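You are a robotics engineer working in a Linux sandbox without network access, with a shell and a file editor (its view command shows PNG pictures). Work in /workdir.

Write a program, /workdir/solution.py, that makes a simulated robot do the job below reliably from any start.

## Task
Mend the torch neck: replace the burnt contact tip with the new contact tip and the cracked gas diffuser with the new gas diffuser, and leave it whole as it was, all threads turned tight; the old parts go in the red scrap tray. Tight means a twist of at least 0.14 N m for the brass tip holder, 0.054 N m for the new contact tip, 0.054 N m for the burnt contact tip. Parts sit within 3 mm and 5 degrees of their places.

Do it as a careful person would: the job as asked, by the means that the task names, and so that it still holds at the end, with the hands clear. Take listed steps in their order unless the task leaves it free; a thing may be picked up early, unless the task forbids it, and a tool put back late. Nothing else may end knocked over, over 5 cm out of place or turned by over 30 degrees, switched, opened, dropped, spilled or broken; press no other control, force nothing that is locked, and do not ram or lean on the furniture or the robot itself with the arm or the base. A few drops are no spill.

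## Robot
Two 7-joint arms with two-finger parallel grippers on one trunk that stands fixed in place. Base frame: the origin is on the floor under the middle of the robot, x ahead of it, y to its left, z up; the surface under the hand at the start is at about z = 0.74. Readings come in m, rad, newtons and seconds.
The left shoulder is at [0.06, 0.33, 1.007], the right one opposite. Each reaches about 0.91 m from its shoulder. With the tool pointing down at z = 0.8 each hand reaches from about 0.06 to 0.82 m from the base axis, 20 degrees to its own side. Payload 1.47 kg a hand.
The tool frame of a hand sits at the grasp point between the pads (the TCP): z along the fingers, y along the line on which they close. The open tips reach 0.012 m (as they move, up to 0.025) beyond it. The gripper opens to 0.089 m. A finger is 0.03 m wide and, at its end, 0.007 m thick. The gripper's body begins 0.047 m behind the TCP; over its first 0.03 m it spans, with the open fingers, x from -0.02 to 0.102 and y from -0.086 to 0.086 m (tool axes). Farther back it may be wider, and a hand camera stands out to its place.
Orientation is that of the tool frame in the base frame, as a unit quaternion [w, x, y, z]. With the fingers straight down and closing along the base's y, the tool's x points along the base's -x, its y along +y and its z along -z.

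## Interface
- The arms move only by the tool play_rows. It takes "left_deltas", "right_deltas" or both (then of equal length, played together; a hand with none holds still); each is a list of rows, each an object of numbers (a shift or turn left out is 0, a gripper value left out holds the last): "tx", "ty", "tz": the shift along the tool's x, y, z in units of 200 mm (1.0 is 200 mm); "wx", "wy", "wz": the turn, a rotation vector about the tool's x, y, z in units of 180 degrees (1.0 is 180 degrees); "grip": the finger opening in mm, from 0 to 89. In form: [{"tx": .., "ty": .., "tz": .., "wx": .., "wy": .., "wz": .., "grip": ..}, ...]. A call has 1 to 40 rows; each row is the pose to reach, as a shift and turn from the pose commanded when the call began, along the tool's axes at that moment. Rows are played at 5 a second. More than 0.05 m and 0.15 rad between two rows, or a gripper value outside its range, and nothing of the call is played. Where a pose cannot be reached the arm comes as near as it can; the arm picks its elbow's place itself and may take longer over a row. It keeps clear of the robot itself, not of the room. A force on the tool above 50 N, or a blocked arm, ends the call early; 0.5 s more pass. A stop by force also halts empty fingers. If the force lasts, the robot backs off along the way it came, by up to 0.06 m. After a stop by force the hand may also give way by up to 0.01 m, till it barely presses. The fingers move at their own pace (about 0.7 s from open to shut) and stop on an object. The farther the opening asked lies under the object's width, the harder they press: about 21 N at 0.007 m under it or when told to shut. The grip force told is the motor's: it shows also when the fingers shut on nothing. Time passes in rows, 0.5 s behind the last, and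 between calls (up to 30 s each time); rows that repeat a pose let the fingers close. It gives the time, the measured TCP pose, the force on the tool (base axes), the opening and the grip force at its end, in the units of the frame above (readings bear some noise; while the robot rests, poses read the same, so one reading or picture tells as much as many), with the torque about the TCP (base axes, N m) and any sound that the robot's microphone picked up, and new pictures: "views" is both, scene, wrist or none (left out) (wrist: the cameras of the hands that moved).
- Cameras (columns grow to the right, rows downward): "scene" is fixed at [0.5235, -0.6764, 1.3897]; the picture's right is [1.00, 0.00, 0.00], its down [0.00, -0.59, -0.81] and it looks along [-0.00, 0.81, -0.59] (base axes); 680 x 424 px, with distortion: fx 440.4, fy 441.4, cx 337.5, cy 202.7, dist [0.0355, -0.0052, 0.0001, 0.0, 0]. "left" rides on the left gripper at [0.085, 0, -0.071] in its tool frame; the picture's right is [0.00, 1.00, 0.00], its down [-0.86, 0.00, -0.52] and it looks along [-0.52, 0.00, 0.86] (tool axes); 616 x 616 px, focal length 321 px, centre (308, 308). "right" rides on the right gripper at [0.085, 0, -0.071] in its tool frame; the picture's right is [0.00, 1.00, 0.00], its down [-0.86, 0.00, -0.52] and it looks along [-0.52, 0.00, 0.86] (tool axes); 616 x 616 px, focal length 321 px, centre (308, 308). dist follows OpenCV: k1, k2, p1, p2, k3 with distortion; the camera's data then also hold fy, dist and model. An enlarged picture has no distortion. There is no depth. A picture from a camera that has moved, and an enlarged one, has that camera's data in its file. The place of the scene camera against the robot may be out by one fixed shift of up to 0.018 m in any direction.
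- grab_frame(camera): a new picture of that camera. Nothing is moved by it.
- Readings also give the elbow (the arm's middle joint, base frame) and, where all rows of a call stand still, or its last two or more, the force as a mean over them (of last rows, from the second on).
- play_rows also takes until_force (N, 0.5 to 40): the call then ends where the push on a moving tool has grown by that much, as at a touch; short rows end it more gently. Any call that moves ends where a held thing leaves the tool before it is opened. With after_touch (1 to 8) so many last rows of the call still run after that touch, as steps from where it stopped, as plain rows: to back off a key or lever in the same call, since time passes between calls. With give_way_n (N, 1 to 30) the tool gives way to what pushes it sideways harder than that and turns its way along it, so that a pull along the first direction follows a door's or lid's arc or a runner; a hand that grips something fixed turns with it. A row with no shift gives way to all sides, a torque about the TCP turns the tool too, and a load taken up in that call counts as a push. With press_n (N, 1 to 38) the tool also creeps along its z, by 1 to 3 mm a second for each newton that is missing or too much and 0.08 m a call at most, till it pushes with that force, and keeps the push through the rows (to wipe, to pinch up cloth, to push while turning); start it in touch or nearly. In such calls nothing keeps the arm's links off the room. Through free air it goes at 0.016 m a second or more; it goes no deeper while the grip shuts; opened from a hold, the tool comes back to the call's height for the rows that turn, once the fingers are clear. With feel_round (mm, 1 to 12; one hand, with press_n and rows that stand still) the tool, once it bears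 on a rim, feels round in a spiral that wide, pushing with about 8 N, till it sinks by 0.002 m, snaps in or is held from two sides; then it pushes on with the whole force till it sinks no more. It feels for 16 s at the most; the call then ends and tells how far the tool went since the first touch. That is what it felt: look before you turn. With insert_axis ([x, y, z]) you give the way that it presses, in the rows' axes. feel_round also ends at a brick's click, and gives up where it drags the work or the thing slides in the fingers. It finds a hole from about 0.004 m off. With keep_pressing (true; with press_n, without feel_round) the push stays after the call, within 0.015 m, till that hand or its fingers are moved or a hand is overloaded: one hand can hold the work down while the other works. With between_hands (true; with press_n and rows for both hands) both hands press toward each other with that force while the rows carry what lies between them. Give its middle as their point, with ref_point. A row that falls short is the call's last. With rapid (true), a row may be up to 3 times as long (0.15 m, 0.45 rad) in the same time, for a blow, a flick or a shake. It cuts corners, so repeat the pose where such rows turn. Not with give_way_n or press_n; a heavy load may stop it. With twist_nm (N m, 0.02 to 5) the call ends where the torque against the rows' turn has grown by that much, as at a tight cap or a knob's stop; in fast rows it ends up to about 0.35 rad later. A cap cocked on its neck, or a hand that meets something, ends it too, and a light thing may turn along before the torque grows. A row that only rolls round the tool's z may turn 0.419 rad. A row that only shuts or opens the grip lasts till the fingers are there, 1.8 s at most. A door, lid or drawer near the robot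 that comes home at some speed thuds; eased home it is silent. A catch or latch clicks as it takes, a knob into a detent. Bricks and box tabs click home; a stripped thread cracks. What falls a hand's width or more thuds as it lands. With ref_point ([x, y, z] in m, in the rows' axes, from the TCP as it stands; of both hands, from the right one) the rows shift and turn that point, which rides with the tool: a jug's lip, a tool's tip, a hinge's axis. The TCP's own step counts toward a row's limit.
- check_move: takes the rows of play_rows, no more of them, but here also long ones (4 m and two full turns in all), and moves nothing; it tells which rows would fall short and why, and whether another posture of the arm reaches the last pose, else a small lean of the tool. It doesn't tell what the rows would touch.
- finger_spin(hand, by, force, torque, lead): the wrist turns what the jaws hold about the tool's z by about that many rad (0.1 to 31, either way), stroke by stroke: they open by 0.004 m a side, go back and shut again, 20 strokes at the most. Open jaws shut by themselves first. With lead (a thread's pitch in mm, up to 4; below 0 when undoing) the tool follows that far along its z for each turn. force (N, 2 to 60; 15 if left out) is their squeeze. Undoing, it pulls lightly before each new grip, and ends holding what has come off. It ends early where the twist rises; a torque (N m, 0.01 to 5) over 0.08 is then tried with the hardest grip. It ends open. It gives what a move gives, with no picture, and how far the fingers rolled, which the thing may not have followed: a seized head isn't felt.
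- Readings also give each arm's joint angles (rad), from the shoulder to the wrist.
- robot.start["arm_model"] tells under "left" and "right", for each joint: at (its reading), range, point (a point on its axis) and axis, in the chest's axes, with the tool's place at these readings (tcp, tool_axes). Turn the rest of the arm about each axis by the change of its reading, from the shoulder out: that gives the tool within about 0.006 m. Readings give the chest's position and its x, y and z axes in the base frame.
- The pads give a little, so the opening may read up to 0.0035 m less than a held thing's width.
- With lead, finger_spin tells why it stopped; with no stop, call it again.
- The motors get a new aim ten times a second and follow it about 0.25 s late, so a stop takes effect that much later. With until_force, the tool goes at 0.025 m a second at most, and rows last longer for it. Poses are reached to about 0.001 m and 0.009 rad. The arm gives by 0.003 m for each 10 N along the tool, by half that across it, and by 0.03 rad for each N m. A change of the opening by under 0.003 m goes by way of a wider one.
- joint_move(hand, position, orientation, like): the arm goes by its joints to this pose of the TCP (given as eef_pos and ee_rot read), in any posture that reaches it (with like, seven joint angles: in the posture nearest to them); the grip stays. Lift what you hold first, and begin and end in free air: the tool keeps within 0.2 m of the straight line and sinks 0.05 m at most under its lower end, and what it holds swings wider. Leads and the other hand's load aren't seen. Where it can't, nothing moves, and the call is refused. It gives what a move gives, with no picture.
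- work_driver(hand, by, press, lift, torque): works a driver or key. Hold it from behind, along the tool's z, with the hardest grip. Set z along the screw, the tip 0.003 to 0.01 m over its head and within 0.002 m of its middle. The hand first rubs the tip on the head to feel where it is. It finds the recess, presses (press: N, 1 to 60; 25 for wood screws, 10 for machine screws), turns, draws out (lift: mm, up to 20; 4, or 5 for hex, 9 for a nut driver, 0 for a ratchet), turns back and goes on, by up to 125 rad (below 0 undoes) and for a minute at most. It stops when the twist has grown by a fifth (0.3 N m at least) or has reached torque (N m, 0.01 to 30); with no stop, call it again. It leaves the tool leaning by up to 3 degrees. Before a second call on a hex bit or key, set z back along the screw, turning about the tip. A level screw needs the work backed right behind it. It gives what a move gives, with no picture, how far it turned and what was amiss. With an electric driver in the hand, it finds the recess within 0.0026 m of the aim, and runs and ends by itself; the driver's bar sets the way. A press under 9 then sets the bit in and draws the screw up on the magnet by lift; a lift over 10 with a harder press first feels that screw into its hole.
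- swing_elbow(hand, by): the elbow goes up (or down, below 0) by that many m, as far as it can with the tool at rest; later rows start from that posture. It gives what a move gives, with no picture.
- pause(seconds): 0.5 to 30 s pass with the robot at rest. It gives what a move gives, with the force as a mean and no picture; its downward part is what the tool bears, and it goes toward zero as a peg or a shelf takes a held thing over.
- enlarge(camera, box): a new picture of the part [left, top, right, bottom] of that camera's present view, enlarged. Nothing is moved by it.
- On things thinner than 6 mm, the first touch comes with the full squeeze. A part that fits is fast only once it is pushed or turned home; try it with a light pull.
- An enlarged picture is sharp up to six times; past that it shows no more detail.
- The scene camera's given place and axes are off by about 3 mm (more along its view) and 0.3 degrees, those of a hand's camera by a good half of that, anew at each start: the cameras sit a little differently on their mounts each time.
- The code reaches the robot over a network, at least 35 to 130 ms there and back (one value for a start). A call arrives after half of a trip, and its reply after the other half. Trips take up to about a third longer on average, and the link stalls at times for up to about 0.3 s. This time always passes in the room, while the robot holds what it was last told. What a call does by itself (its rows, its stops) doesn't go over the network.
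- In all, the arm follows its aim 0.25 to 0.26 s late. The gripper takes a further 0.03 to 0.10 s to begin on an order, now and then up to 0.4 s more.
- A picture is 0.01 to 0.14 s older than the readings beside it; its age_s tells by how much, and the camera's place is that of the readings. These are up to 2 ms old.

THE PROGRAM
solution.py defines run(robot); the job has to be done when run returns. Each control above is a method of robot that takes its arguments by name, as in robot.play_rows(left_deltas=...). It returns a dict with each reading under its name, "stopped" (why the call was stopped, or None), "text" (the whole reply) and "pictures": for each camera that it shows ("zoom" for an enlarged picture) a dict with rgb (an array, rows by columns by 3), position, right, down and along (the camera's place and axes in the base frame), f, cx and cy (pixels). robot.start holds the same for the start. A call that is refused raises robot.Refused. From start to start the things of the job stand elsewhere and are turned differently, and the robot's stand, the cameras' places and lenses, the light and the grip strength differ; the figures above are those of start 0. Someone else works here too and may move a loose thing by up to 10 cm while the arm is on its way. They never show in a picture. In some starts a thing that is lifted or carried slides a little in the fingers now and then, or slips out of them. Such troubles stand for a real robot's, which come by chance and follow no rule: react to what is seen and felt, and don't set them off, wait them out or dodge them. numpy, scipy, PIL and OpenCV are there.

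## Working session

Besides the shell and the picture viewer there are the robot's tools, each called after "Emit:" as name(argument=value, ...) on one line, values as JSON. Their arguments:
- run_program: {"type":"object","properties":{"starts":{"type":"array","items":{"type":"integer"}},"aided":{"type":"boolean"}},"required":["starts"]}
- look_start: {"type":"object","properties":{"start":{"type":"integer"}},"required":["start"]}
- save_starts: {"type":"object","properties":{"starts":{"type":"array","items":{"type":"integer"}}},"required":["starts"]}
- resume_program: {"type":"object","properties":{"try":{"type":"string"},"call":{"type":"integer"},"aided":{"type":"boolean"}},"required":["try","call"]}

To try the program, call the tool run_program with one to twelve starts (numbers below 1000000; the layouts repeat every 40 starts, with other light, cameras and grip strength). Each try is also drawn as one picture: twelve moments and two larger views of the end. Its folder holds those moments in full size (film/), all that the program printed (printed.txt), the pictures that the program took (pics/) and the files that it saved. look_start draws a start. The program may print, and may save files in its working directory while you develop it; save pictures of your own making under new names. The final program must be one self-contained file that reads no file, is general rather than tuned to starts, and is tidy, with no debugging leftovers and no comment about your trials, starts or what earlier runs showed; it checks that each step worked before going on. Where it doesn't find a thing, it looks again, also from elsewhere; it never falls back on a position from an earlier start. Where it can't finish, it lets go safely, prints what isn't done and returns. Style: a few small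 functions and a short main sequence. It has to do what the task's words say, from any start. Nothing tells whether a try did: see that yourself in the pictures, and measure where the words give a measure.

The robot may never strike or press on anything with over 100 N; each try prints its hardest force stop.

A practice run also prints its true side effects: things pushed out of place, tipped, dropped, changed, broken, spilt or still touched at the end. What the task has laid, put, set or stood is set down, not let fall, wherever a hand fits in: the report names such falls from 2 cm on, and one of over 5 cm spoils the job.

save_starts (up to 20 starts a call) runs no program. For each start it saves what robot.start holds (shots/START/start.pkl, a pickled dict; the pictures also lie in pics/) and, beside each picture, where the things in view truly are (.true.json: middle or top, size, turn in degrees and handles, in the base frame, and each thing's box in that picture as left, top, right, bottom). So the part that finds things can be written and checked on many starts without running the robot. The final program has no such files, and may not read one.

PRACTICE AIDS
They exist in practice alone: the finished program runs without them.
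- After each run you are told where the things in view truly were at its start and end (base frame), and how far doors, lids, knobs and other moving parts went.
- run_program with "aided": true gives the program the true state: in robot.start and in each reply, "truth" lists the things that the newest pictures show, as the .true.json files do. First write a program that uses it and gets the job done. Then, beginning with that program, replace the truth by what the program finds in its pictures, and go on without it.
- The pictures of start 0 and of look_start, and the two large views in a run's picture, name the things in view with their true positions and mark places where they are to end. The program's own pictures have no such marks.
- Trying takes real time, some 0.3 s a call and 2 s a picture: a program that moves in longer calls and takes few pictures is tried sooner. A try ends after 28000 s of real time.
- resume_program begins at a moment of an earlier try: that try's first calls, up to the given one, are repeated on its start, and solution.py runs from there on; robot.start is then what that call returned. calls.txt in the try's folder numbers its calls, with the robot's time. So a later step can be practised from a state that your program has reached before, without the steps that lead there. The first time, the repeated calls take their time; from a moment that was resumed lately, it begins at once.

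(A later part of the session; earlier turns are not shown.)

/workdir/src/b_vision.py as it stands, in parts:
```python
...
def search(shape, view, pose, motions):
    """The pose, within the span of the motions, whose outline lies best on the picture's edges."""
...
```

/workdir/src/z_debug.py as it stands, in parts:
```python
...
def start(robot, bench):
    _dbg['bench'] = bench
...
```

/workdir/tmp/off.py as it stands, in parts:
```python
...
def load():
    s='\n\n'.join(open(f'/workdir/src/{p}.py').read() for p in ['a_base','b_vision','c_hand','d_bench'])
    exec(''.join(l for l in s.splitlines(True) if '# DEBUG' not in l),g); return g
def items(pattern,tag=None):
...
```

```bash
cd /workdir; cat src/e_job.py; cat src/z_debug.py; cat tmp/x5.py
```

```text
def over_torch(bench, hand, turn=45, **options):
    """Bring a hand upright over the torch, its wrist wound by that many degrees from its stop."""
    angles = (hand.bearing(bench.torch) + hand.side * turn, 0)
    if hand is not bench.hand or apart(hand.pos, bench.torch) > 0.005 or abs(hand.angles[1]) > 3:
        bench.use(hand).travel(bench.torch, angles)
    if hand.pos[2] < TORCH_TOP + 0.04:
        hand.glide(at(hand.pos, TORCH_TOP + 0.045), step=0.015)
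    hand.move(at(bench.torch, TORCH_TOP + 0.045), angles, **options)


def nozzle_miss(bench, hand, aim, radius):
    """How far from its expected place the hand's camera sees the nozzle on the torch, and the camera's axes."""
    expected = bench.nozzle.seated(bench.torch)
    view = hand.zoom(expected.middle + aim * UP, radius)
    pose, support = fit(NOZZLE_SHAPE, view, expected, shifts(*np.eye(3) * 0.012))
    show('calib', hand, bench.nozzle, view, pose, support)  # DEBUG
    if support < FAIR_MATCH:
        raise Retry('the nozzle is not where it was seen')
    return pose.middle - expected.middle, view.axes


def calibrate(bench, hand):
    """Find the camera's mounting error, and the torch's exact place, from the nozzle seen from three sides."""
    misses, effects = [], []
    for turn in (215, 130, 45):
        over_torch(bench, hand, turn, grip=0.05)
        miss, axes = nozzle_miss(bench, hand, 0.02, 0.036)
        misses.extend(miss)
        effects.extend(np.c_[np.eye(3)[:, :2], -axes])
    errors = np.linalg.lstsq(effects, misses, rcond=None)[0]
    say(f'calibrated {hand.name} torch {bench.torch[:2] + errors[:2]} offset {errors[2:] * 1000} miss {np.abs(effects @ errors - misses).max() * 1000:.2f}')  # DEBUG
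    if np.abs(effects @ errors - misses).max() > 0.001:
        raise Retry('the views of the nozzle disagree')
    bench.torch = hand.torch = bench.torch + at(errors, 0)
    hand.offset = hand.offset + errors[2:]


def calibrate_afar(bench, hand):
    """Find the camera's mounting error from one view of the nozzle, whose place is known."""
    toward = hand.bearing(bench.torch)
    place = at(bench.torch - 0.085 * heading(toward), TRAVEL_Z + 0.01)
    bench.use(hand).travel(place, (toward + 25 * hand.side, 0), grip=0.089)
    miss, axes = nozzle_miss(bench, hand, 0, 0.055)
    hand.offset, hand.torch = hand.offset - miss @ axes, bench.torch
    say(f'calibrated afar {hand.name} offset {hand.offset * 1000}')  # DEBUG


def survey(bench):
    """Find the torch, the tray and the new parts, and calibrate both hand cameras."""
    if not any(bench.spot_torch() for _ in bench.scan()):
        raise Retry('the torch is nowhere to be seen')
    bench.find_tray()
    bench.find(bench.new_tip)
    bench.find(bench.new_diffuser)
    near = bench.torch_hands()
    if not near:
        raise Stuck('the torch is out of reach')
    for hand in near + [hand for hand in bench.hands if hand not in near]:
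        (calibrate if hand in near else calibrate_afar)(bench, hand)
    for part in bench.nozzle, bench.old_tip, bench.old_diffuser:
        part.on_torch = True


def height_on_torch(bench, hand, part):
    """How far above its seat the part sits on the torch; None if it is not there."""
    over_torch(bench, hand, grip=0.05)
    span = 0.12 * part.shape.length + 0.006
    home = part.seated(hand.torch)
    view = hand.zoom(home.middle + 0.008 * UP, 0.4 * part.shape.length + 0.02)
    motions = np.vstack([shifts(*np.diag([part.play, part.play, span])), turns(*np.eye(3)[:2] * 25 * part.play)])
    pose, support = fit(part.shape, view, part.seated(hand.torch, 0.8 * span), motions)
    show('on torch', hand, part, view, pose, support)  # DEBUG
    part.on_torch = support > FAINT_MATCH and has_colour(part, view, pose, hand.grey)
    say(f'   height {part.name} {(pose.middle[2] - home.middle[2]) * 1000:.1f} {part.on_torch}')  # DEBUG
    return pose.middle[2] - home.middle[2] if part.on_torch else None


def reach_round_torch(bench, hand, fingertips, opening, turn=45):
    """Lower the open fingers round the torch until their tips are at that height."""
    over_torch(bench, hand, turn, grip=opening)
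    if hand.lower(fingertips + FINGERTIP, force=6):
        raise Retry('the fingers met something on the torch')
    hand.centre(hand.torch)


def spin(hand, by, **options):
    return hand.call('finger_spin', hand=hand.name, by=by, lead=np.copysign(THREAD_PITCH, by), **options)['text']


def resists_pull(hand):
    hand.grip(0)
    return hand.glide(hand.pos + 0.004 * UP, step=0.001, until_force=5)


def take_off(bench, hand, part):
    """Take a part off the torch, if it is there: a tip unscrews, the others pull off."""
    height = height_on_torch(bench, hand, part)
    if height is None:
        return
    reach_round_torch(bench, hand, part.seat + height + part.hold, part.opening)
    held = hand.to_tool(part.seated(hand.torch, height))
    if part.shape is TIP_SHAPE and (height < 0.003 or resists_pull(hand)):
        if not any('come off' in spin(hand, -31, force=force) for force in (20, 60, 60)):
            raise Retry(f'the {part.name} does not come off')
    hand.seize(part, hand.to_base(held))
    for _ in range(2):
        hand.glide(hand.pos + 0.018 * UP, step=0.003)
    hand.rise()
    hand.inspect()


def pinches(point, depth, yaws, pitches, edges=(0, 0.01, -0.01)):
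    """Ways (cost, tcp, yaw, pitch) to get a point between the pads, whose lowest corner is depth below it."""
    options = []
    for yaw, pitch, edge in product(yaws, pitches, edges):
        cos, sin, _ = np.abs(heading(pitch))
        inward = min(depth / max(2 * sin, 1e-6), 0.015)
        pinch = np.array([np.sign(pitch) * (0.015 - inward) + edge, 0, FINGERTIP - (depth - inward * sin) / cos])
        if not (edge and pitch):
            options.append((abs(pitch) / 12 + 50 * abs(edge), point - orient(yaw, pitch).apply(pinch), yaw, pitch))
    return options


def grasps(bench, part, pose, pitches, waist=None):
    """Ways to pinch a resting part by its sides."""
    (middle, axis), shape = pose, part.shape
    if stands(axis):
        depth = 0.4 * (shape.length - part.hold)
        return pinches(at(middle, bench.floor(middle) + part.hold + depth), depth, range(0, 360, 15), pitches, [0])
    point = middle + ((waist or part.waist) - shape.length / 2) * axis
    return pinches(point, shape.radius - 0.0015, (direction(axis), direction(-axis)), pitches)


def righting_grasp(bench, part, pose):
    """The way, if there is one, to take a lying part so steeply from its top end that the wrist can stand it up."""
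    ways = [way for way in grasps(bench, part, pose, [-58]) if heading(way[2]) @ pose.axis > 0]
    return bench.plan(bench.hands, ways, part)


def choose_grasp(bench, part, hands, upright):
    """The best way to take a part: fit for the torch if it can be, else so that it can be turned or moved."""
    if stands(part.pose.axis):
        way = bench.plan(hands, grasps(bench, part, part.pose, [32, -58] if upright and part.pose.axis[2] < 0 else [0]), part)
    else:
        way = upright and abs(part.pose.axis[2]) < 0.05 and righting_grasp(bench, part, part.pose)
    for waist in part.waist, 0.3 * part.shape.length, 0.72 * part.shape.length:
        way = way or bench.plan(bench.hands, grasps(bench, part, part.pose, LEANS, waist), part)
    return way


def draw_clear(bench, part):
    """Pinch a part that lies hemmed in by its ends, and slide it to the roomier side; tells whether it did."""
    (middle, axis), opening = part.pose, min(part.shape.length + 0.014, 0.089)
    sides = direction(axis) + np.array([90, -90])
    options = pinches(middle, part.shape.radius - 0.003, sides, LEANS)
    way = not stands(axis) and bench.plan(bench.hands, options, part, opening)
    if not way:
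        return False
    hand, tcp, angles = way
    bench.use(hand).travel(tcp, angles, grip=opening)
    hand.move(at(tcp + bench.confirm(part), hand.pos[2]), angles)
    hand.lower(tcp[2], force=3)
    say(f'draw clear {part.name} {hand.name} {tcp} {np.round(angles)} short by {(hand.pos[2] - tcp[2]) * 1000:.1f}')  # DEBUG
    if hand.pos[2] > tcp[2] + 0.7 * part.shape.radius:
        return False
    side = sides[np.argmax(bench.room([middle + 0.04 * heading(side) for side in sides], part))]
    hand.grip(0)
    hand.glide(hand.pos + 0.002 * UP + 0.04 * heading(side), step=0.005, until_force=4)
    hand.grip(opening)
    part.pose, part.last_seen = None, hand.pos
    hand.rise()
    return True


def pick(bench, part, hands, upright):
    """Take a loose part from the table, looking again from above it and on the way down."""
    if part.pose is None:
        bench.find(part)
    for looks in range(5):
        way = choose_grasp(bench, part, hands, upright)
        if way is None:
            raise Retry(f'the {part.name} lay hemmed in') if draw_clear(bench, part) else part.doubt('cannot be grasped')
        hand, tcp, angles = way
        if looks and hand is bench.hand and apart(hand.pos, tcp) < 0.012 and np.abs(hand.angles - angles).max() < 20:
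            break
        bench.use(hand).travel(tcp, angles, grip=part.opening)
        bench.find(part)
    else:
        raise part.doubt('does not stay put')
    say(f'pick {part.name} {hand.name} {tcp} {np.round(angles)}')  # DEBUG
    over = part.pose.middle[2] + part.shape.rest_height(-part.pose.axis) + FINGERTIP + 0.006
    hand.travel(tcp, angles, grip=part.opening)
    hand.move(at(tcp, over + 0.009), angles, step=0.025)
    tcp = tcp + bench.confirm(part)
    hand.move(at(tcp, over), angles)
    if hand.lower(tcp[2] + 0.003, force=3):
        draw_clear(bench, part)
        raise Retry(f'the fingers met something beside the {part.name}')
    hand.glide(tcp, angles)
    hand.seize(part, part.pose)
    hand.glide(hand.pos + 0.03 * UP, step=0.01)
    hand.rise()
    hand.inspect()


def placings(bench, part, place, pitches):
    """Ways (cost, tcp, yaw, pitch) to bring the held part to rest at a place; lying, it must be easy to stand up."""
    held, options = bench.hand.held, []
    for yaw, pitch in product(range(0, 360, 15), pitches):
        pose = bench.resting(part, place, orient(yaw, pitch).apply(held.axis))
        nearby = (moved(pose, np.array([-0.01, 0, 0, 0, 0, turn])) for turn in (-0.2, 0.2))
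        if stands(pose.axis) or bench.tray_margin(place) > 0 or all(righting_grasp(bench, part, near) for near in nearby):
            options.append((abs(pitch) / 12, pose.middle - orient(yaw, pitch).apply(held.middle), yaw, pitch))
    return options


def put_down(bench, places, pitches, look):
    """Set the load down at the first of the places in reach; looks from above first. Tells whether it did."""
    hand, before = bench.hand, None
    part = hand.load
    for _ in range(4):
        ways = (bench.plan([hand], placings(bench, part, place, pitches()), part) for place in places())
        way = next(filter(None, ways), None)
        if way is None:
            return False
        _, tcp, angles = way
        if before is not None and apart(tcp, before) < 0.02:
            break
        hand.travel(tcp, angles)
        hand.inspect()
        look()
        before = tcp
    say(f'put {part.name} {hand.name} {tcp} {np.round(angles)}')  # DEBUG
    hand.travel(tcp, angles)
    hand.glide(tcp + (0.02 + 0.4 * part.shape.length) * UP, angles, step=0.025)
    if not hand.lower(tcp[2] + 0.007):
        hand.lower(tcp[2] - 0.012, force=2, step=0.001)
    say(f'   touched at {(hand.pos[2] - tcp[2]) * 1000:.1f} mm, force {hand.read("force")}')  # DEBUG
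    hand.release()
    hand.glide(hand.pos + (part.shape.length - part.hold + 0.005) * UP, step=0.008)
    hand.rise()
    return True


def set_aside(bench, takers):
    """Set the load down, standing if it can be, on a free spot that one of the takers reaches."""
    hand = bench.hand

    def places():
        return [spot for spot in bench.free_spots(hand.load)
                if any(taker.reaches(at(spot, TRAVEL_Z + 0.02), DOWN) for taker in takers)]

    def pitches():
        quarters = (hand.upright_pitch() + np.array([0, 90, -90, 180]) + 180) % 360 - 180
        return [pitch for pitch in quarters if -62 < pitch < 38][:1]

    if not put_down(bench, places, pitches, bench.look):
        raise Stuck(f'there is no room to set the {hand.load.name} down')


def fetch(bench, part):
    """Get a part upright into a hand that reaches the torch, setting it down on the way as often as it takes."""
    for _ in range(6):
        if bench.hand.load is None:
            pick(bench, part, bench.torch_hands(), upright=True)
        hand = bench.hand
        aside, _, low = np.abs(hand.held.middle - (FINGERTIP + part.hold - part.shape.length / 2) * UP)
        if hand in bench.torch_hands() and abs(hand.upright_pitch()) < 3 and aside < 0.003 and low < 0.004:
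            hand.travel(bench.torch, (hand.bearing(bench.torch) + hand.side * 45, 0))
            if hand.inspect():
                return hand
        set_aside(bench, bench.torch_hands())
    raise Retry(f'the {part.name} does not sit well in the fingers')


def tray_places(bench, part):
    """Places in the tray, starting from one end of it for the tip and from the other for the diffuser."""
    along = bench.tray.axis * np.sign(bench.tray.axis[1]) * (1 if part is bench.old_tip else -1)
    places = [bench.tray.middle + a * along + b * np.cross(UP, along) for a in (0.022, 0.032, 0, -0.022, -0.032) for b in (0, 0.012, -0.012)]
    return [place for place in places if all(apart(place, other.pose.middle) > 0.028 for other in bench.others(part))]


def scrap(bench, part):
    """Take an old part off the torch and see it into the tray."""
    if part.on_torch:
        take_off(bench, min(bench.torch_hands(), key=lambda hand: apart(hand.shoulder, bench.tray.middle)), part)
    for _ in range(4):
        if bench.hand.load is None:
            bench.find(part)
            bench.find_tray()
            if bench.tray_margin(part.pose.middle) > 0.005:
                return
            pick(bench, part, [min(bench.hands, key=lambda hand: apart(hand.shoulder, bench.tray.middle))], upright=False)
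        if not put_down(bench, lambda: tray_places(bench, part), lambda: (0, 15, -15, 30, -30), bench.find_tray):
            set_aside(bench, [hand for hand in bench.hands if hand is not bench.hand])
    raise Retry(f'the {part.name} is not in the tray')


def remove_nozzle(bench):
    """Pull the nozzle off and stand it aside."""
    if bench.nozzle.on_torch:
        take_off(bench, bench.torch_hands()[0], bench.nozzle)
    if bench.hand.load:
        set_aside(bench, bench.torch_hands())
    bench.find(bench.nozzle)


def tighten(hand, by, torque, force):
    """Screw in until the torque has been reached twice."""
    reached = 0
    for _ in range(5):
        reached += 'rose to the torque' in spin(hand, by, torque=torque, force=force)
        if reached == 2:
            return
    raise Retry('the thread does not come tight')


def tighten_holder(bench):
    hand = bench.torch_hands()[0]
    flats = 120 - hand.side * hand.bearing(bench.torch) % 60
    reach_round_torch(bench, hand, HEXAGON + 0.0015, 0.032, turn=flats)
    tighten(hand, 3, torque=0.2, force=30)


def insert(bench, part, entry, depth):
    """Fetch a part and bring its foot down the torch's axis past the level entry, by depth at least."""
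    hand = fetch(bench, part)
    angles = (hand.angles[0], hand.upright_pitch())
    home = part.seated(hand.torch).middle - orient(*angles).apply(hand.held.middle)
    start = home + (entry - part.seat) * UP
    hand.move(at(start, hand.pos[2]), angles)
    hand.lower(start[2] + 0.005)
    hand.centre(start)
    hand.lower(home[2] - 0.001, force=3, step=0.0015)
    say(f'   insert {part.name}: in by {(start - hand.pos) * 1000} force {hand.read("force")}')  # DEBUG
    if hand.pos[2] > start[2] - depth:
        hand.play([(hand.pos, hand.rot)] * 2, press_n=8, feel_round=3)
        say(f'   felt round: in by {(start - hand.pos) * 1000} force {hand.read("force")}')  # DEBUG
    if hand.pos[2] > start[2] - depth and not resists_pull(hand):
        hand.rise()
        set_aside(bench, bench.torch_hands())
        raise Retry(f'the {part.name} did not go in')
    part.on_torch = True
    return hand


def is_home(bench, part):
    height = height_on_torch(bench, bench.torch_hands()[0], part) if part.on_torch else None
    return height is not None and abs(height) < 0.0018


def fit_diffuser(bench):
    part = bench.new_diffuser
    if part.on_torch:
        take_off(bench, bench.torch_hands()[0], part)
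    insert(bench, part, HOLDER_TOP, 0.012).release()
    if not is_home(bench, part):
        raise Retry(f'the {part.name} is not home')


def fit_tip(bench):
    part = bench.new_tip
    if part.on_torch:
        take_off(bench, bench.torch_hands()[0], part)
    hand = insert(bench, part, HOLDER_TOP, 0.001)
    hand.load = None
    tighten(hand, 31, torque=0.08, force=20)
    if not is_home(bench, part):
        raise Retry(f'the {part.name} is not home')


def fit_nozzle(bench):
    """Slide the nozzle on, then push it home by its rim with the fingertips."""
    part, hand = bench.nozzle, bench.torch_hands()[0]
    if not part.on_torch or height_on_torch(bench, hand, part) is None:
        hand = insert(bench, part, TORCH_TOP, 0.06)
        hand.release()
    over_torch(bench, hand)
    hand.grip(0.012)
    hand.centre(hand.torch)
    hand.lower(TORCH_TOP + FINGERTIP - 0.012, force=30, step=0.002)
    say(f'   pushed to {(hand.pos[2] - TORCH_TOP - FINGERTIP) * 1000:.1f} force {hand.read("force")}')  # DEBUG
    if not is_home(bench, part):
        raise Retry(f'the {part.name} is not home')


def attempt(bench, step, *parts):
    """Do a step, and do it again when something goes amiss."""
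    for _ in range(8):
        try:
            return step(bench, *parts)
        except Retry as trouble:
            last = trouble
            say(f'RETRY {step.__name__}: {trouble}')  # DEBUG
    raise Stuck(last)


def withdraw(bench):
    """Set down what is held, and take both hands clear."""
    if bench.hand.load:
        set_aside(bench, bench.hands)
    for hand in bench.by_turn(bench.hands):
        bench.park(hand)


def run(robot):
    bench = Bench(robot)
    start(robot, bench)  # DEBUG
    steps = [('finding the things', survey), ('taking the nozzle off', remove_nozzle),
             ('scrapping the cracked diffuser', scrap, bench.old_diffuser), ('tightening the holder', tighten_holder),
             ('scrapping the burnt tip', scrap, bench.old_tip), ('checking the tray', scrap, bench.old_diffuser),
             ('fitting the new diffuser', fit_diffuser),
             ('fitting the new tip', fit_tip), ('putting the nozzle back', fit_nozzle)]
    try:
        while steps:
            say(f'== {steps[0][0]}')  # DEBUG
            attempt(bench, *steps[0][1:])
            steps.pop(0)
    except Stuck as trouble:
        say(f'STUCK {trouble}')  # DEBUG
        print(f'Stopped, as {trouble}. Not done: {", ".join(step[0] for step in steps)}.')
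    try:
        attempt(bench, withdraw)
    except Stuck as trouble:
        print(f'The hands are not clear, as {trouble}.')
    finish(bench)  # DEBUG
import pickle
np.set_printoptions(precision=4, suppress=True, linewidth=200)
_dbg = dict(n=0, t=0, log=None, ims=[], truth={}, events=[], pic=None)
def say(text):
    if _dbg['log'] is None: _dbg['log'] = open('log.txt', 'w')
    _dbg['log'].write(f"[{_dbg['t']:6.1f}] {text}\n"); _dbg['log'].flush()
    if text.startswith(('RETRY', 'STUCK', 'SLID')): _dbg['events'].append(f"{_dbg['t']:.0f} {text}")
def start(robot, bench):
    _dbg['bench'] = bench
def trace(hand, control, arguments, reply):
    _dbg['t'] = reply.get('t', _dbg['t']); _dbg['n'] += 1
    if control in ('grab_frame', 'enlarge'):
        _dbg['truth'] = {t['name']: t for t in reply.get('truth') or []}
        _dbg['pic'] = list(reply['pictures'].values())[0]
        return
    extra = [l for l in reply['text'].split('\n') if l and not l.startswith(('left_', 'right_', 'chest', 't:', 'right joints', 'left joints'))]
    rows = arguments.get(hand.name + '_deltas')
    opts = {k: v for k, v in arguments.items() if not k.endswith('deltas') and k not in ('hand', 'seconds')}
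    if rows and 'grip' in rows[-1]: opts['grip'] = rows[-1]['grip']
    say(f"      .{_dbg['n']} {hand.name[0]} {control[:6]} {len(rows or [])} {opts or ''} p{hand.pos} a{hand.angles.round(1)} w{hand.width*1000:.1f}/{hand.read('gripper_force')} F{hand.read('force')} Tz{hand.read('torque')[2]} j{hand.read('joint angles').round(1)} {'!! ' + str(extra) if (extra and control != 'pause') or reply['stopped'] or 'heard' in reply['text'] else ''}")
def show(tag, hand, part, view, pose, support, unmoved=None):
    im = np.clip(view.rgb[:, :, ::-1] * 1.4, 0, 255).astype(np.uint8).copy()
    for p in view.pixel(part.shape.edges(pose, view.pos)[0]):
        if np.all(np.abs(p) < 3000): cv2.circle(im, (int(p[0] * 16), int(p[1] * 16)), 22, (0, 255, 0), -1, cv2.LINE_AA, 4)
    im = cv2.resize(im, (220, 220), interpolation=cv2.INTER_AREA)
    cv2.putText(im, f"{_dbg['t']:.0f} {tag[:7]} {part.name[:9]} {support:.2f}", (2, 14), 0, 0.42, (0, 255, 255), 1)
    _dbg['ims'].append(im)
    ims = _dbg['ims'] + [np.zeros_like(im)] * (-len(_dbg['ims']) % 8)
    cv2.imwrite('fits.jpg', np.vstack([np.hstack(ims[i:i + 8]) for i in range(0, len(ims), 8)]))
    local = hand.to_tool(pose)
    true = _dbg['truth'].get('copper nozzle' if part.name == 'nozzle' else part.name)
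    if tag == 'inspect':
        where = f'same={unmoved} tool {(local.middle * 1000).round(1)} ax {local.axis.round(3)} exp {(hand.held.middle * 1000).round(1)}'
        if true: where += f" TRUE {(hand.rot.inv().apply(np.array(true['centre']) - hand.pos) * 1000).round(1)} tilt {true['tilt']}"
        if not unmoved or support < CLEAR_MATCH: say(f'SLID s={support:.2f} {part.name} by {((local.middle - hand.held.middle) * 1000).round(1)} {np.degrees(local.axis[0] - hand.held.axis[0]):.1f} deg')
    else:
        where = f'{pose.middle} ax {pose.axis.round(2)}' + (f" TRUE {true['centre']} tilt {true['tilt']}" if true else '')
    say(f"   see#{_dbg['n']} {tag} {part.name} {hand.name[0]} s={support:.2f} {where}")
    meta = dict(tag=tag, n=_dbg['n'], part=part.name, offset=hand.offset, pos=hand.pos, quat=hand.rot.as_quat(), held=tuple(hand.held) if hand.held else None, pose=tuple(pose), true=true, grey=hand.grey, support=support,
                cam={k: v for k, v in _dbg['pic'].items() if k != 'rgb'})
    _dbg.setdefault('meta', []).append(meta)
    pickle.dump(_dbg['meta'], open('meta.pkl', 'wb'))
def finish(bench):
    print('t', _dbg['t'], 'calls', _dbg['n'])
    for e in _dbg['events'][:12]: print(e[:110])
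import random
_drop = dict(left=None, done=set(), rng=None)
_call, _seize = Hand.call, Hand.seize
def call(self, control, **a):
    rows = a.get(self.name + '_deltas')
    if rows and self.load and _drop['left'] is not None and 'grip' not in rows[-1] and 'press_n' not in a:
        if _drop['left'] < len(rows):
            for r in rows[_drop['left']:]: r['grip'] = round(self.width * 1000 + 6, 1)
            _drop['left'] = None
            _call(self, control, **a)
            say(f'DROPPED {self.load.name} near {self.pos}')
            return _call(self, control, **{self.name + '_deltas': [dict(grip=0)] * 3})
        _drop['left'] -= len(rows)
    return _call(self, control, **a)
def seize(self, part, pose):
    on = part.on_torch
    _seize(self, part, pose)
    _drop['rng'] = _drop['rng'] or random.Random(int(self.robot.start['right_eef_pos'][0] * 1e4) + SEED)
    _drop['left'] = None
    if (part.name, on) not in _drop['done'] and (on or 'new' in part.name or 'noz' in part.name):
        _drop['done'].add((part.name, on))
        _drop['left'] = _drop['rng'].randint(12, 30) if on else _drop['rng'].randint(4, 26)
Hand.call, Hand.seize = call, seize
def finish(bench):
    print('t', _dbg['t'], ' | '.join(e.split(' ')[0] + ' ' + e[-30:] for e in _dbg['events'] if 'slipped' not in e and 'SLID' not in e)[:420])
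SEED = 1
```

```bash
cd /workdir; ls runs | tail -12; grep -n "RETRY\|STUCK\|pick \|put \|DROPPED" runs/028_start22/log.txt | cut -c1-170 | tail -50
```

```text
027_start6
027_start8
028_start13
028_start14
028_start16
028_start22
028_start28
028_start38
028_start39
028_start7
028_start8
028_start9
141:[ 144.7] put cracked gas diffuser right [ 0.6341 -0.1206  0.7706] [-120.    0.]
196:[ 337.1] DROPPED burnt contact tip near [ 0.646  -0.0818  1.0002]
199:[ 339.5] RETRY scrap: the burnt contact tip slipped out of the fingers
223:[ 382.5] RETRY scrap: the burnt contact tip lay hemmed in
248:[ 425.6] RETRY scrap: the burnt contact tip lay hemmed in
259:[ 431.9] pick burnt contact tip right [ 0.6369 -0.0261  0.769 ] [-163.  -12.]
280:[ 451.7] put burnt contact tip right [ 0.6564 -0.1098  0.7795] [-150.    0.]
307:[ 475.1] pick new gas diffuser left [0.5625 0.2661 0.769 ] [60.  0.]
319:[ 488.1] DROPPED new gas diffuser near [0.5641 0.2659 0.9999]
322:[ 490.6] RETRY fit_diffuser: the new gas diffuser slipped out of the fingers
329:[ 493.5] pick new gas diffuser left [0.5632 0.2629 0.769 ] [60.  0.]
347:[ 509.3] put new gas diffuser left [0.4835 0.1254 0.7724] [60.  3.]
360:[ 524.5] pick new gas diffuser left [0.4865 0.1269 0.769 ] [60.  0.]
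404:[ 567.6] pick new contact tip left [0.5452 0.019  0.776 ] [15.  0.]
423:[ 589.1] DROPPED new contact tip near [0.6462 0.0491 0.9347]
448:[ 616.5] RETRY fit_tip: the new contact tip slipped out of the fingers
457:[ 621.1] pick new contact tip left [0.4842 0.0543 0.7664] [25.  0.]
474:[ 637.9] put new contact tip left [0.5026 0.0684 0.7669] [15.  0.]
491:[ 662.0] pick new contact tip left [0.4933 0.0648 0.7674] [194. -58.]
511:[ 681.6] put new contact tip left [0.5117 0.0913 0.7677] [255.  37.]
528:[ 702.5] pick new contact tip left [0.5058 0.0669 0.776 ] [255.   0.]
541:[ 716.1] RETRY fit_tip: the new contact tip slipped out of the fingers
549:[ 722.3] pick new contact tip left [0.4312 0.0984 0.7664] [157.   0.]
566:[ 739.3] put new contact tip left [0.428  0.107  0.7658] [135.   0.]
581:[ 760.8] pick new contact tip right [0.4362 0.0974 0.7674] [-46. -58.]
604:[ 783.1] put new contact tip right [0.3875 0.1197 0.7713] [-30.  32.]
607:[ 787.0] RETRY fit_tip: the new contact tip slipped out of the fingers
617:[ 801.5] pick new contact tip left [0.3858 0.0795 0.7801] [60. 32.]
637:[ 819.8] put new contact tip left [0.4076 0.1125 0.7775] [60. 23.]
652:[ 836.5] pick new contact tip left [0.4033 0.106  0.7801] [60. 32.]
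670:[ 852.5] put new contact tip left [0.4056 0.109  0.7809] [60. 27.]
683:[ 867.4] pick new contact tip left [0.4033 0.1058 0.7801] [60. 32.]
711:[ 893.0] put new contact tip left [0.4838 0.1273 0.7664] [ 45. -45.]
744:[ 946.1] pick new contact tip right [0.469  0.1186 0.7674] [-137.  -58.]
771:[ 975.2] put new contact tip right [0.5213 0.0536 0.7708] [-225.   32.]
791:[1002.1] pick new contact tip left [0.5064 0.0673 0.776 ] [60.  0.]
803:[1016.5] RETRY fit_tip: the new contact tip slipped out of the fingers
812:[1025.5] pick new contact tip right [0.5248 0.0402 0.7673] [-52. -58.]
829:[1043.7] RETRY fit_tip: the right hand did not get where it was sent
834:[1047.0] RETRY fit_tip: the right hand did not get where it was sent
839:[1050.2] RETRY fit_tip: the right hand did not get where it was sent
844:[1053.3] RETRY fit_tip: the right hand did not get where it was sent
845:[1053.3] STUCK the right hand did not get where it was sent
850:[1056.5] RETRY withdraw: the right hand did not get where it was sent
855:[1059.6] RETRY withdraw: the right hand did not get where it was sent
860:[1062.8] RETRY withdraw: the right hand did not get where it was sent
865:[1066.0] RETRY withdraw: the right hand did not get where it was sent
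870:[1069.2] RETRY withdraw: the right hand did not get where it was sent
876:[1075.9] RETRY withdraw: the right hand did not get where it was sent
882:[1079.3] put new contact tip right [ 0.464  -0.1108  0.7718] [ 0. 32.]
```

```bash
cd /workdir; python - <<'P'
import re,glob,numpy as np
# distribution of joint angles at travel height in normal runs
for run in ('022','028'):
  for d in sorted(glob.glob(f'runs/{run}_start*')):
    J={'l':[],'r':[]}
    for l in open(d+'/log.txt'):
        m=re.search(r'\.\d+ ([lr]) .* j\[([^\]]*)\]',l)
        if m: J[m[1]].append([float(x) for x in m[2].split()])
    print(d[5:], ' '.join(f"{h} min{np.min(v,0)[:3]} max{np.max(v,0)[:3]}" for h,v in J.items() if v))
import pickle
s=pickle.load(open(sorted(glob.glob('shots/*/start.pkl'))[0],'rb'))
for h in ('left','right'): print(h, s['arm_model'][h]['range'], s[h+'_joint angles'])
P
```

```text
022_start20 l min[-0.4 -0.8 -0.7] max[0.8 0.8 0.7] r min[ 0.6 -0.7 -0.6] max[ 1.   0.5 -0.5]
022_start21 l min[-0.1 -0.7 -0.6] max[0.6 0.5 0.5] r min[-0.4 -0.7 -1. ] max[1.3 0.9 0.7]
022_start23 l min[ 0.  -0.7 -0.6] max[0.6 0.4 0.4] r min[-0.5 -0.7 -0.8] max[1.2 0.8 0.8]
022_start25 l min[-0.4 -0.7 -0.6] max[0.6 0.6 0.7] r min[-0.5 -0.7 -0.7] max[1.1 0.7 0.8]
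022_start26 l min[-0.4 -0.8 -0.7] max[0.8 0.7 0.6] r min[ 0.1 -0.6 -0.3] max[0.6 0.5 0. ]
022_start27 l min[-0.5 -0.6 -0.4] max[0.6 0.8 0.9] r min[-0.3 -0.8 -1.2] max[1.4 0.4 0.6]
022_start29 l min[-0.3 -0.9 -0.7] max[1.  0.4 0.6] r min[-0.2 -0.7 -0.7] max[1.2 0.6 0.7]
022_start32 l min[-0.4 -0.6 -0.5] max[0.6 0.8 0.7] r min[-0.4 -0.8 -1.1] max[1.4 0.6 0.6]
022_start33 l min[ 0.5 -0.7 -0.6] max[ 0.8  0.5 -0.3] r min[-0.5 -0.8 -1.1] max[1.3 0.9 0.9]
022_start35 l min[-0.4 -0.7 -0.6] max[0.7 0.8 0.6] r min[-0.  -0.8 -1. ] max[1.2 0.8 0.6]
022_start36 l min[-0.3 -0.8 -0.7] max[0.9 0.6 0.7] r min[-0.4 -0.7 -0.9] max[1.3 0.6 0.7]
022_start37 l min[-0.3 -0.7 -0.6] max[0.6 0.4 0.6] r min[-0.6 -0.6 -0.1] max[0.7 0.8 0.8]
028_start13 l min[-0.4 -0.7 -0.5] max[0.7 0.9 0.8] r min[-0.3 -0.7 -1.1] max[1.4 0.7 0.6]
028_start14 l min[ 0.5 -0.8 -1.5] max[ 1.4  0.8 -0.4] r min[-2.3 -1.2 -1. ] max[1.2 0.9 2.2]
028_start16 l min[ 0.1 -0.8 -0.7] max[1.4 0.7 0.3] r min[-1.2 -0.8 -0.7] max[1.1 0.6 2.2]
028_start22 l min[-0.1 -0.7 -0.6] max[0.8 0.8 0.4] r min[ 0.2 -1.6 -1.8] max[3.1 1.2 0.1]
028_start28 l min[ 0.3 -0.9 -0.9] max[ 1.   0.8 -0.1] r min[ 0.2 -0.7 -0.6] max[ 1.1  0.7 -0. ]
028_start38 l min[-0.3 -0.7 -0.6] max[0.7 1.  0.5] r min[-0.5 -0.5  0. ] max[0.6 0.7 0.7]
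028_start39 l min[-2.1 -0.9 -0.7] max[0.8 0.7 2.5] r min[-0.4 -0.8 -1.1] max[1.4 0.7 0.7]
028_start7 l min[-0.4 -0.8 -0.7] max[0.8 0.7 0.7] r min[ 0.2 -0.6 -0.4] max[0.6 0.5 0. ]
028_start8 l min[-0.3 -0.6 -0.4] max[0.6 0.7 0.9] r min[-2.2 -1.  -1.1] max[1.4 0.9 2.4]
028_start9 l min[-0.5 -0.8 -0.7] max[0.7 0.9 0.9] r min[ 0.7 -0.9 -0.8] max[ 1.5  0.9 -0.6]
left [[-3.05433, 3.05433], [-2.02458, 2.05949], [-3.05433, 3.05433], [-0.05236, 3.15905], [-3.05433, 3.05433], [-1.65806, 3.10669], [-3.05433, 3.05433]] [1.48, -0.724, -0.792, 2.028, -0.492, 1.658, -2.356]
right [[-3.05433, 3.05433], [-2.02458, 2.05949], [-3.05433, 3.05433], [-0.05236, 3.15905], [-3.05433, 3.05433], [-1.65806, 3.10669], [-3.05433, 3.05433]] [1.009, -0.349, -0.333, 1.763, -0.113, 1.709, -2.464]
```

```bash
cd /workdir; sed -n '735,760p;800,845p' runs/028_start22/log.txt | cut -c1-330
```

```text
[ 934.7]       .628 l play_r 10  p[0.3629 0.4276 1.0788] a[59.6 -0.1] w25.6/0.1 F[ 0.4 -0.3  0.4] Tz0.01 j[ 0.2 -0.6 -0.3  2.2 -0.2  1.5 -2.2] 
[ 935.5]       .629 l play_r 1  p[0.3602 0.4322 1.0797] a[60.1 -0.1] w25.6/0.1 F[-0.2  0.7 -0.1] Tz0.02 j[ 0.2 -0.6 -0.3  2.2 -0.2  1.5 -2.2] 
[ 937.9]       .630 r play_r 5  p[ 0.5161 -0.4791  1.0012] a[-59.9   0. ] w0.0/22.4 F[ 0.3  0.8 -0.1] Tz0.01 j[ 1.5 -0.8 -1.4  1.9 -0.8  1.5 -1.8] 
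[ 941.1]       .631 r play_r 13  p[0.3843 0.0213 0.9983] a[-136.5    0.1] w0.0/22.7 F[ 0.1  0.1 -0.5] Tz0.02 j[ 1.7  0.  -0.9  1.9  0.   1.2  0.1] 
[ 941.9]       .632 r play_r 1  p[0.3844 0.0239 1.0001] a[-136.5    0.3] w0.0/22.7 F[-0.3  0.1 -0.1] Tz-0.01 j[ 1.7  0.  -0.9  1.9  0.   1.2  0.1] 
[ 944.9]       .633 r play_r 8 {'grip': np.float64(26.1)} p[0.4727 0.1194 1.0008] a[-137.  -58.] w26.0/0.0 F[ 0.2 -0.6  0.6] Tz-0.03 j[ 1.9  0.4 -1.3  2.3 -0.8 -0.4  1. ] 
[ 946.1]       .634 r pause 0  p[0.473  0.1191 1.0009] a[-137.1  -58. ] w26.0/0.0 F[ 0.7 -0.2 -0.2] Tz0.01 j[ 1.9  0.4 -1.3  2.3 -0.8 -0.4  1. ] 
[ 946.1]    see#636 examine new contact tip r s=0.65 [0.4795 0.1286 0.746 ] ax [-0.73 -0.69  0.  ] TRUE [0.481, 0.128, 0.746] tilt 90
[ 946.1]    colour new contact tip 1.21 0.78 0.54
[ 946.1] pick new contact tip right [0.469  0.1186 0.7674] [-137.  -58.]
[ 948.1]       .637 r play_r 1 {'grip': np.float64(26.1)} p[0.4677 0.1197 1.0001] a[-136.6  -58. ] w26.0/0.0 F[ 0.4 -0.6  0.7] Tz0.02 j[ 1.9  0.4 -1.3  2.3 -0.8 -0.4  1. ] 
[ 950.5]       .638 r play_r 9  p[0.4707 0.1176 0.7901] a[-136.1  -58.2] w26.0/0.0 F[ 0.2 -0.6 -0.3] Tz0.01 j[ 1.6  1.1 -1.   2.2 -0.3 -0.9  1. ] 
[ 951.3]       .639 r play_r 1  p[0.4691 0.1194 0.793 ] a[-136.7  -58. ] w26.0/0.1 F[ 0.2  0.6 -0.3] Tz-0.03 j[ 1.7  1.1 -1.   2.2 -0.3 -0.9  1. ] 
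[ 952.4]       .640 r pause 0  p[0.4693 0.1193 0.793 ] a[-136.8  -57.8] w26.0/0.1 F[-0.1 -0.2  0.8] Tz0.01 j[ 1.7  1.1 -1.   2.2 -0.3 -0.9  1. ] 
[ 952.4]    see#641 examine new contact tip r s=0.61 [0.4788 0.1285 0.7458] ax [-0.72 -0.7   0.  ] TRUE [0.481, 0.128, 0.746] tilt 90
[ 952.4]    colour new contact tip 1.00 0.61 0.42
[ 953.4]       .642 r play_r 1  p[0.4686 0.119  0.7832] a[-136.2  -58.3] w26.0/0.0 F[-0.4  0.6 -0.2] Tz-0.02 j[ 1.6  1.1 -1.   2.2 -0.3 -1.   1. ] 
[ 954.6]       .643 r play_r 3 {'until_force': 3} p[0.4682 0.1177 0.7708] a[-136.3  -58.3] w26.0/0.0 F[ 0.1 -0.2 -0.3] Tz-0.01 j[ 1.6  1.2 -1.   2.2 -0.2 -1.   1. ] 
[ 955.4]       .644 r play_r 1  p[0.4685 0.1185 0.7679] a[-136.8  -57.9] w26.0/0.0 F[-0.2 -0.1 -0.9] Tz0.0 j[ 1.6  1.2 -0.9  2.2 -0.2 -0.9  1. ] 
[ 956.4]       .645 r play_r 1 {'grip': 0} p[0.4685 0.1186 0.7679] a[-136.8  -57.9] w11.6/28.2 F[ 0.6  0.5 -1. ] Tz-0.02 j[ 1.6  1.2 -0.9  2.2 -0.2 -0.9  1. ] 
[ 957.7]       .646 r play_r 4  p[0.4691 0.1188 0.7972] a[-136.7  -57.9] w11.6/27.3 F[0.5 0.2 0.2] Tz-0.03 j[ 1.7  1.1 -1.   2.3 -0.3 -0.9  1. ] 
[ 960.1]       .647 r play_r 9  p[0.4664 0.1181 1.0017] a[-136.7  -57.8] w11.6/28.0 F[ 0.7 -0.6  0.5] Tz-0.06 j[ 2.   0.4 -1.3  2.3 -0.8 -0.4  1. ] 
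[ 961.2]       .648 r pause 0  p[0.4668 0.1181 1.0015] a[-136.8  -57.9] w11.6/27.9 F[-0.2  0.6 -0.6] Tz0.0 j[ 2.   0.4 -1.3  2.3 -0.8 -0.4  1. ] 
[ 961.2]    see#649 inspect new contact tip r s=0.61 same=True tool [-11.6  -1.7  23.7] ax [-0.536  0.003 -0.844] exp [-11.1  -0.   23.8] TRUE [-9.9 -0.3 24.7] tilt 90
[ 963.8]       .650 r play_r 8  p[0.3849 0.0271 1.0007] a[-136.6    0.1] w11.6/27.8 F[ 0.1  0.  -0.4] Tz-0.02 j[ 1.7  0.  -0.9  1.9  0.   1.2  0.1] 
[ 964.6]       .651 r play_r 1  p[0.3823 0.0239 0.9991] a[-136.7   -0.4] w11.6/27.8 F[0.4 0.2 0. ] Tz-0.01 j[ 1.7  0.  -0.9  1.9  0.   1.2  0.1] 
[1013.0]       .689 l play_r 4  p[0.5056 0.0667 0.8063] a[59.9  0.4] w11.8/27.9 F[ 0.1  0.3 -0.4] Tz0.03 j[ 0.4  0.4  0.1  2.  -0.1  0.7 -1.5] 
[1015.4]       .690 l play_r 8  p[0.5054 0.0685 0.9994] a[59.8  0.3] w0.1/23.3 F[-0.1  0.3 -0.9] Tz0.01 j[ 0.4  0.1  0.1  1.8 -0.   1.2 -1.6] !! ['heard: thud', 'stopped in row 8 (left hand): the held thing left the tool; the commanded pose is now the measured one']
[1016.5]       .691 l pause 0  p[0.5055 0.0684 0.9991] a[59.8  0.3] w0.1/22.2 F[ 0.4 -0.3 -0.4] Tz0.0 j[ 0.4  0.1  0.1  1.8 -0.   1.2 -1.6] 
[1016.5] RETRY fit_tip: the new contact tip slipped out of the fingers
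[1016.5]    tray [ 648. -127.] [108.  92.] 66 leaflet 1.00
[1016.5]    see#693 examine new contact tip l s=0.65 [0.5168 0.0528 0.746 ] ax [ 0.61 -0.79  0.  ] TRUE [0.516, 0.053, 0.746] tilt 90
[1016.5]    colour new contact tip 1.10 0.66 0.43
[1021.2]       .694 l play_r 10  p[0.3612 0.4293 1.0805] a[60.  -0.1] w0.1/22.8 F[-0.1 -0.6 -0.3] Tz-0.01 j[ 0.1 -0.6 -0.3  2.2 -0.2  1.5 -2.2] 
[1024.4]       .695 r play_r 13 {'grip': np.float64(26.1)} p[0.5256 0.0414 1.0004] a[-52.1 -57.8] w25.5/0.0 F[ 0.2 -0.6  0.9] Tz0.01 j[ 2.7 -1.3 -1.6  1.4 -0.3  1.4 -1.4] 
[1025.5]       .696 r pause 0  p[0.5249 0.0421 1.0009] a[-52.1 -57.7] w25.5/0.0 F[-1.   0.5  0. ] Tz0.02 j[ 2.7 -1.3 -1.6  1.4 -0.3  1.4 -1.4] 
[1025.5]    see#698 examine new contact tip r s=0.69 [0.5159 0.0517 0.7459] ax [ 0.61 -0.79  0.  ] TRUE [0.516, 0.053, 0.746] tilt 90
[1025.5]    colour new contact tip 1.09 0.65 0.42
[1025.5] pick new contact tip right [0.5248 0.0402 0.7673] [-52. -58.]
[1028.5]       .699 r play_r 9  p[0.5247 0.0407 0.7903] a[-52.5 -58.1] w25.5/0.1 F[-1.   0.  -0.2] Tz-0.04 j[ 2.7 -1.6 -1.8  1.5 -0.5  1.2 -1.6] 
[1029.6]       .700 r pause 0  p[0.525  0.0405 0.7902] a[-52.5 -58.4] w25.5/0.0 F[0.3 0.4 0. ] Tz0.01 j[ 2.7 -1.6 -1.8  1.4 -0.5  1.2 -1.6] 
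[1029.6]    see#701 examine new contact tip r s=0.63 [0.5159 0.05   0.7459] ax [ 0.62 -0.78  0.  ] TRUE [0.516, 0.053, 0.746] tilt 90
[1029.6]    colour new contact tip 1.16 0.70 0.44
[1030.8]       .702 r play_r 1  p[0.5255 0.038  0.7831] a[-52.5 -58. ] w25.5/0.0 F[ 0.5 -0.6 -0.8] Tz0.02 j[ 2.7 -1.6 -1.8  1.5 -0.5  1.2 -1.6] 
[1032.0]       .703 r play_r 3 {'until_force': 3} p[0.5245 0.0383 0.7702] a[-52.3 -57.8] w25.5/0.0 F[-0.1 -0.7  0.9] Tz0.03 j[ 2.7 -1.6 -1.8  1.4 -0.5  1.2 -1.6] 
[1032.7]       .704 r play_r 1  p[0.5252 0.0378 0.7675] a[-52.3 -58.2] w25.5/0.2 F[0.1 0.8 0.4] Tz0.02 j[ 2.7 -1.6 -1.8  1.4 -0.5  1.2 -1.6] 
[1033.7]       .705 r play_r 1 {'grip': 0} p[0.5251 0.0378 0.7676] a[-52.5 -58.1] w11.8/27.5 F[-0.5  0.8 -0.1] Tz0.05 j[ 2.7 -1.6 -1.8  1.4 -0.5  1.2 -1.6] 
[1035.1]       .706 r play_r 4  p[0.5246 0.0379 0.7988] a[-52.5 -58.1] w11.8/28.3 F[ 0.7  0.1 -0.4] Tz-0.02 j[ 2.7 -1.6 -1.8  1.5 -0.5  1.2 -1.6] 
[1037.6]       .707 r play_r 9  p[0.5259 0.0382 0.9988] a[-52.4 -58.1] w11.8/27.3 F[-0.1  0.6  0. ] Tz-0.02 j[ 2.7 -1.3 -1.6  1.4 -0.4  1.4 -1.4] 
[1038.7]       .708 r pause 0  p[0.5258 0.0383 0.9987] a[-52.4 -58.1] w11.8/27.4 F[-0.3 -0.2 -0.7] Tz-0.01 j[ 2.7 -1.3 -1.6  1.4 -0.4  1.4 -1.4] 
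[1038.7]    see#709 inspect new contact tip r s=0.71 same=True tool [-11.4  -1.5  26. ] ax [-0.536 -0.    -0.844] exp [-10.4  -0.   24.4] TRUE [-9.2 -0.3 26.3] tilt 90
[1041.4]       .710 r play_r 13  p[0.5016 0.0705 0.9996] a[-47.4   0.7] w11.8/28.0 F[ 0.2 -0.2 -0.5] Tz0.0 j[ 3.1 -1.  -1.6  1.3 -1.   1.7 -1.1] !! ['right hand out of reach, approached as far as the arm can: row 9 (row 9: joint 1 at its end (1 is at the shoulder); short by 0.002 m and 0.07 rad)']
[1042.2]       .711 r play_r 5  p[0.5021 0.0696 0.9994] a[-47.5   1.5] w11.8/28.1 F[ 0.1 -0.1 -1. ] Tz0.02 j[ 3.1 -1.  -1.6  1.3 -1.   1.7 -1.1] !! ['right hand out of reach, approached as far as the arm can: row 1 (row 1: joint 1 at its end (1 is at the shoulder); short by 0.004 m and 0.105 rad)']
[1043.0]       .712 r play_r 5  p[0.5018 0.0697 0.9994] a[-47.5   1.4] w11.8/27.5 F[-0.5  0.  -0.4] Tz0.03 j[ 3.1 -1.  -1.6  1.3 -1.   1.7 -1.1] !! ['right hand out of reach, approached as far as the arm can: row 1 (row 1: joint 1 at its end (1 is at the shoulder); short by 0.005 m and 0.105 rad)']
[1043.7]       .713 r play_r 3  p[0.5028 0.0686 1.004 ] a[-47.5   1.4] w11.8/28.0 F[-0.9  1.1 -0.1] Tz0.0 j[ 3.1 -1.  -1.6  1.3 -1.   1.7 -1.1] !! ['right hand out of reach, approached as far as the arm can: row 1 (row 1: joint 1 at its end (1 is at the shoulder); short by 0.019 m and 0.0 rad)']
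[1043.7] RETRY fit_tip: the right hand did not get where it was sent
[1044.6]       .714 r play_r 5  p[0.5021 0.0676 1.0039] a[-47.5   1.7] w11.8/27.7 F[ 0.1  0.5 -1.1] Tz-0.04 j[ 3.1 -1.  -1.6  1.3 -1.   1.7 -1.1] !! ['right hand out of reach, approached as far as the arm can: row 1 (row 1: joint 1 at its end (1 is at the shoulder); short by 0.003 m and 0.105 rad)']
[1045.3]       .715 r play_r 5  p[0.5022 0.0676 1.0039] a[-47.5   2.2] w11.8/28.5 F[ 0.5  0.3 -0.4] Tz-0.01 j[ 3.1 -1.  -1.6  1.3 -1.   1.7 -1.1] !! ['right hand out of reach, approached as far as the arm can: row 1 (row 1: joint 1 at its end (1 is at the shoulder); short by 0.004 m and 0.105 rad)']
[1046.1]       .716 r play_r 5  p[0.5021 0.0677 1.0037] a[-47.5   2.2] w11.8/28.0 F[-0.2  0.  -0.9] Tz-0.01 j[ 3.1 -1.  -1.6  1.3 -1.   1.7 -1.1] !! ['right hand out of reach, approached as far as the arm can: row 1 (row 1: joint 1 at its end (1 is at the shoulder); short by 0.005 m and 0.105 rad)']
[1047.0]       .717 r play_r 3  p[0.5024 0.0668 1.0086] a[-47.5   2.2] w11.8/28.7 F[-0.7  0.   0.1] Tz0.01 j[ 3.1 -1.  -1.6  1.3 -1.1  1.7 -1. ] !! ['right hand out of reach, approached as far as the arm can: row 1 (row 1: joint 1 at its end (1 is at the shoulder); short by 0.018 m and 0.0 rad)']
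[1047.0] RETRY fit_tip: the right hand did not get where it was sent
[1047.8]       .718 r play_r 5  p[0.5025 0.0667 1.0084] a[-47.5   2.6] w11.8/27.6 F[0.2 0.5 0.4] Tz-0.01 j[ 3.1 -1.  -1.6  1.3 -1.1  1.7 -1. ] !! ['right hand out of reach, approached as far as the arm can: row 1 (row 1: joint 1 at its end (1 is at the shoulder); short by 0.004 m and 0.105 rad)']
[1048.6]       .719 r play_r 5  p[0.5027 0.0659 1.008 ] a[-48.    3.2] w11.8/28.3 F[ 0.1 -1.1 -0.6] Tz0.01 j[ 3.1 -1.  -1.6  1.3 -1.1  1.7 -1. ] !! ['right hand out of reach, approached as far as the arm can: row 1 (row 1: joint 1 at its end (1 is at the shoulder); short by 0.006 m and 0.105 rad)']
[1049.4]       .720 r play_r 5  p[0.5027 0.0656 1.0081] a[-48.   3.] w11.8/27.6 F[-0.1 -0.1 -0.5] Tz-0.02 j[ 3.1 -1.  -1.6  1.3 -1.1  1.7 -1. ] !! ['right hand out of reach, approached as far as the arm can: row 1 (row 1: joint 1 at its end (1 is at the shoulder); short by 0.005 m and 0.105 rad)']
[1050.2]       .721 r play_r 3  p[0.503  0.0645 1.0141] a[-48.   3.] w11.8/28.1 F[ 0.5 -0.1 -0.1] Tz0.0 j[ 3.1 -1.  -1.6  1.3 -1.1  1.7 -1. ] !! ['right hand out of reach, approached as far as the arm can: row 1 (row 1: joint 1 at its end (1 is at the shoulder); short by 0.015 m and 0.0 rad)']
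[1050.2] RETRY fit_tip: the right hand did not get where it was sent
[1051.0]       .722 r play_r 5  p[0.5044 0.0644 1.0139] a[-48.    3.5] w11.8/27.8 F[ 0.5  0.4 -0.5] Tz0.01 j[ 3.1 -1.  -1.6  1.3 -1.1  1.7 -1. ] !! ['right hand out of reach, approached as far as the arm can: row 1 (row 1: joint 1 at its end (1 is at the shoulder); short by 0.006 m and 0.105 rad)']
[1051.8]       .723 r play_r 5  p[0.504  0.0633 1.014 ] a[-48.5   3.6] w11.8/28.0 F[ 0.2 -0.6 -0.6] Tz-0.01 j[ 3.1 -1.  -1.6  1.3 -1.1  1.7 -1. ] !! ['right hand out of reach, approached as far as the arm can: row 1 (row 1: joint 1 at its end (1 is at the shoulder); short by 0.007 m and 0.105 rad)']
[1052.5]       .724 r play_r 5  p[0.504  0.0633 1.014 ] a[-48.5   4.2] w11.8/27.8 F[ 1.1  0.  -0.4] Tz-0.01 j[ 3.1 -1.  -1.6  1.3 -1.1  1.7 -1. ] !! ['right hand out of reach, approached as far as the arm can: row 1 (row 1: joint 1 at its end (1 is at the shoulder); short by 0.006 m and 0.087 rad)']
[1053.3]       .725 r play_r 3  p[0.5052 0.063  1.0176] a[-48.5   4.1] w11.8/27.9 F[ 0.2 -0.1 -0.5] Tz0.0 j[ 3.1 -1.  -1.6  1.3 -1.1  1.7 -1. ] !! ['right hand out of reach, approached as far as the arm can: row 1 (row 1: joint 1 at its end (1 is at the shoulder); short by 0.014 m and 0.0 rad)']
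[1053.3] RETRY fit_tip: the right hand did not get where it was sent
[1053.3] STUCK the right hand did not get where it was sent
```

```bash
cd /workdir; sed -n '705,716p' runs/028_start22/calls.txt | cut -c1-200; cat > solution.py <<'P'
import numpy as np
def run(robot):
    def p(tag, r): print(tag, r['t'], r['right_eef_pos'], r['right_joint angles'], r['right_elbow'], [l for l in r['text'].split('\n') if l and not l.startswith(('left_', 'right_', 'chest', 't:', 'right joints', 'left joints'))])
    p('start', robot.start)
    for _ in range(3):
        p('swing', robot.swing_elbow(hand='right', by=0.3))
P
```

```text
705 1033.7 s play_rows
706 1035.1 s play_rows
707 1037.6 s play_rows
708 1038.7 s pause
709 1038.7 s enlarge
710 1041.4 s play_rows
711 1042.2 s play_rows
712 1043.0 s play_rows
713 1043.7 s play_rows
714 1044.6 s play_rows
715 1045.3 s play_rows
716 1046.1 s play_rows
```

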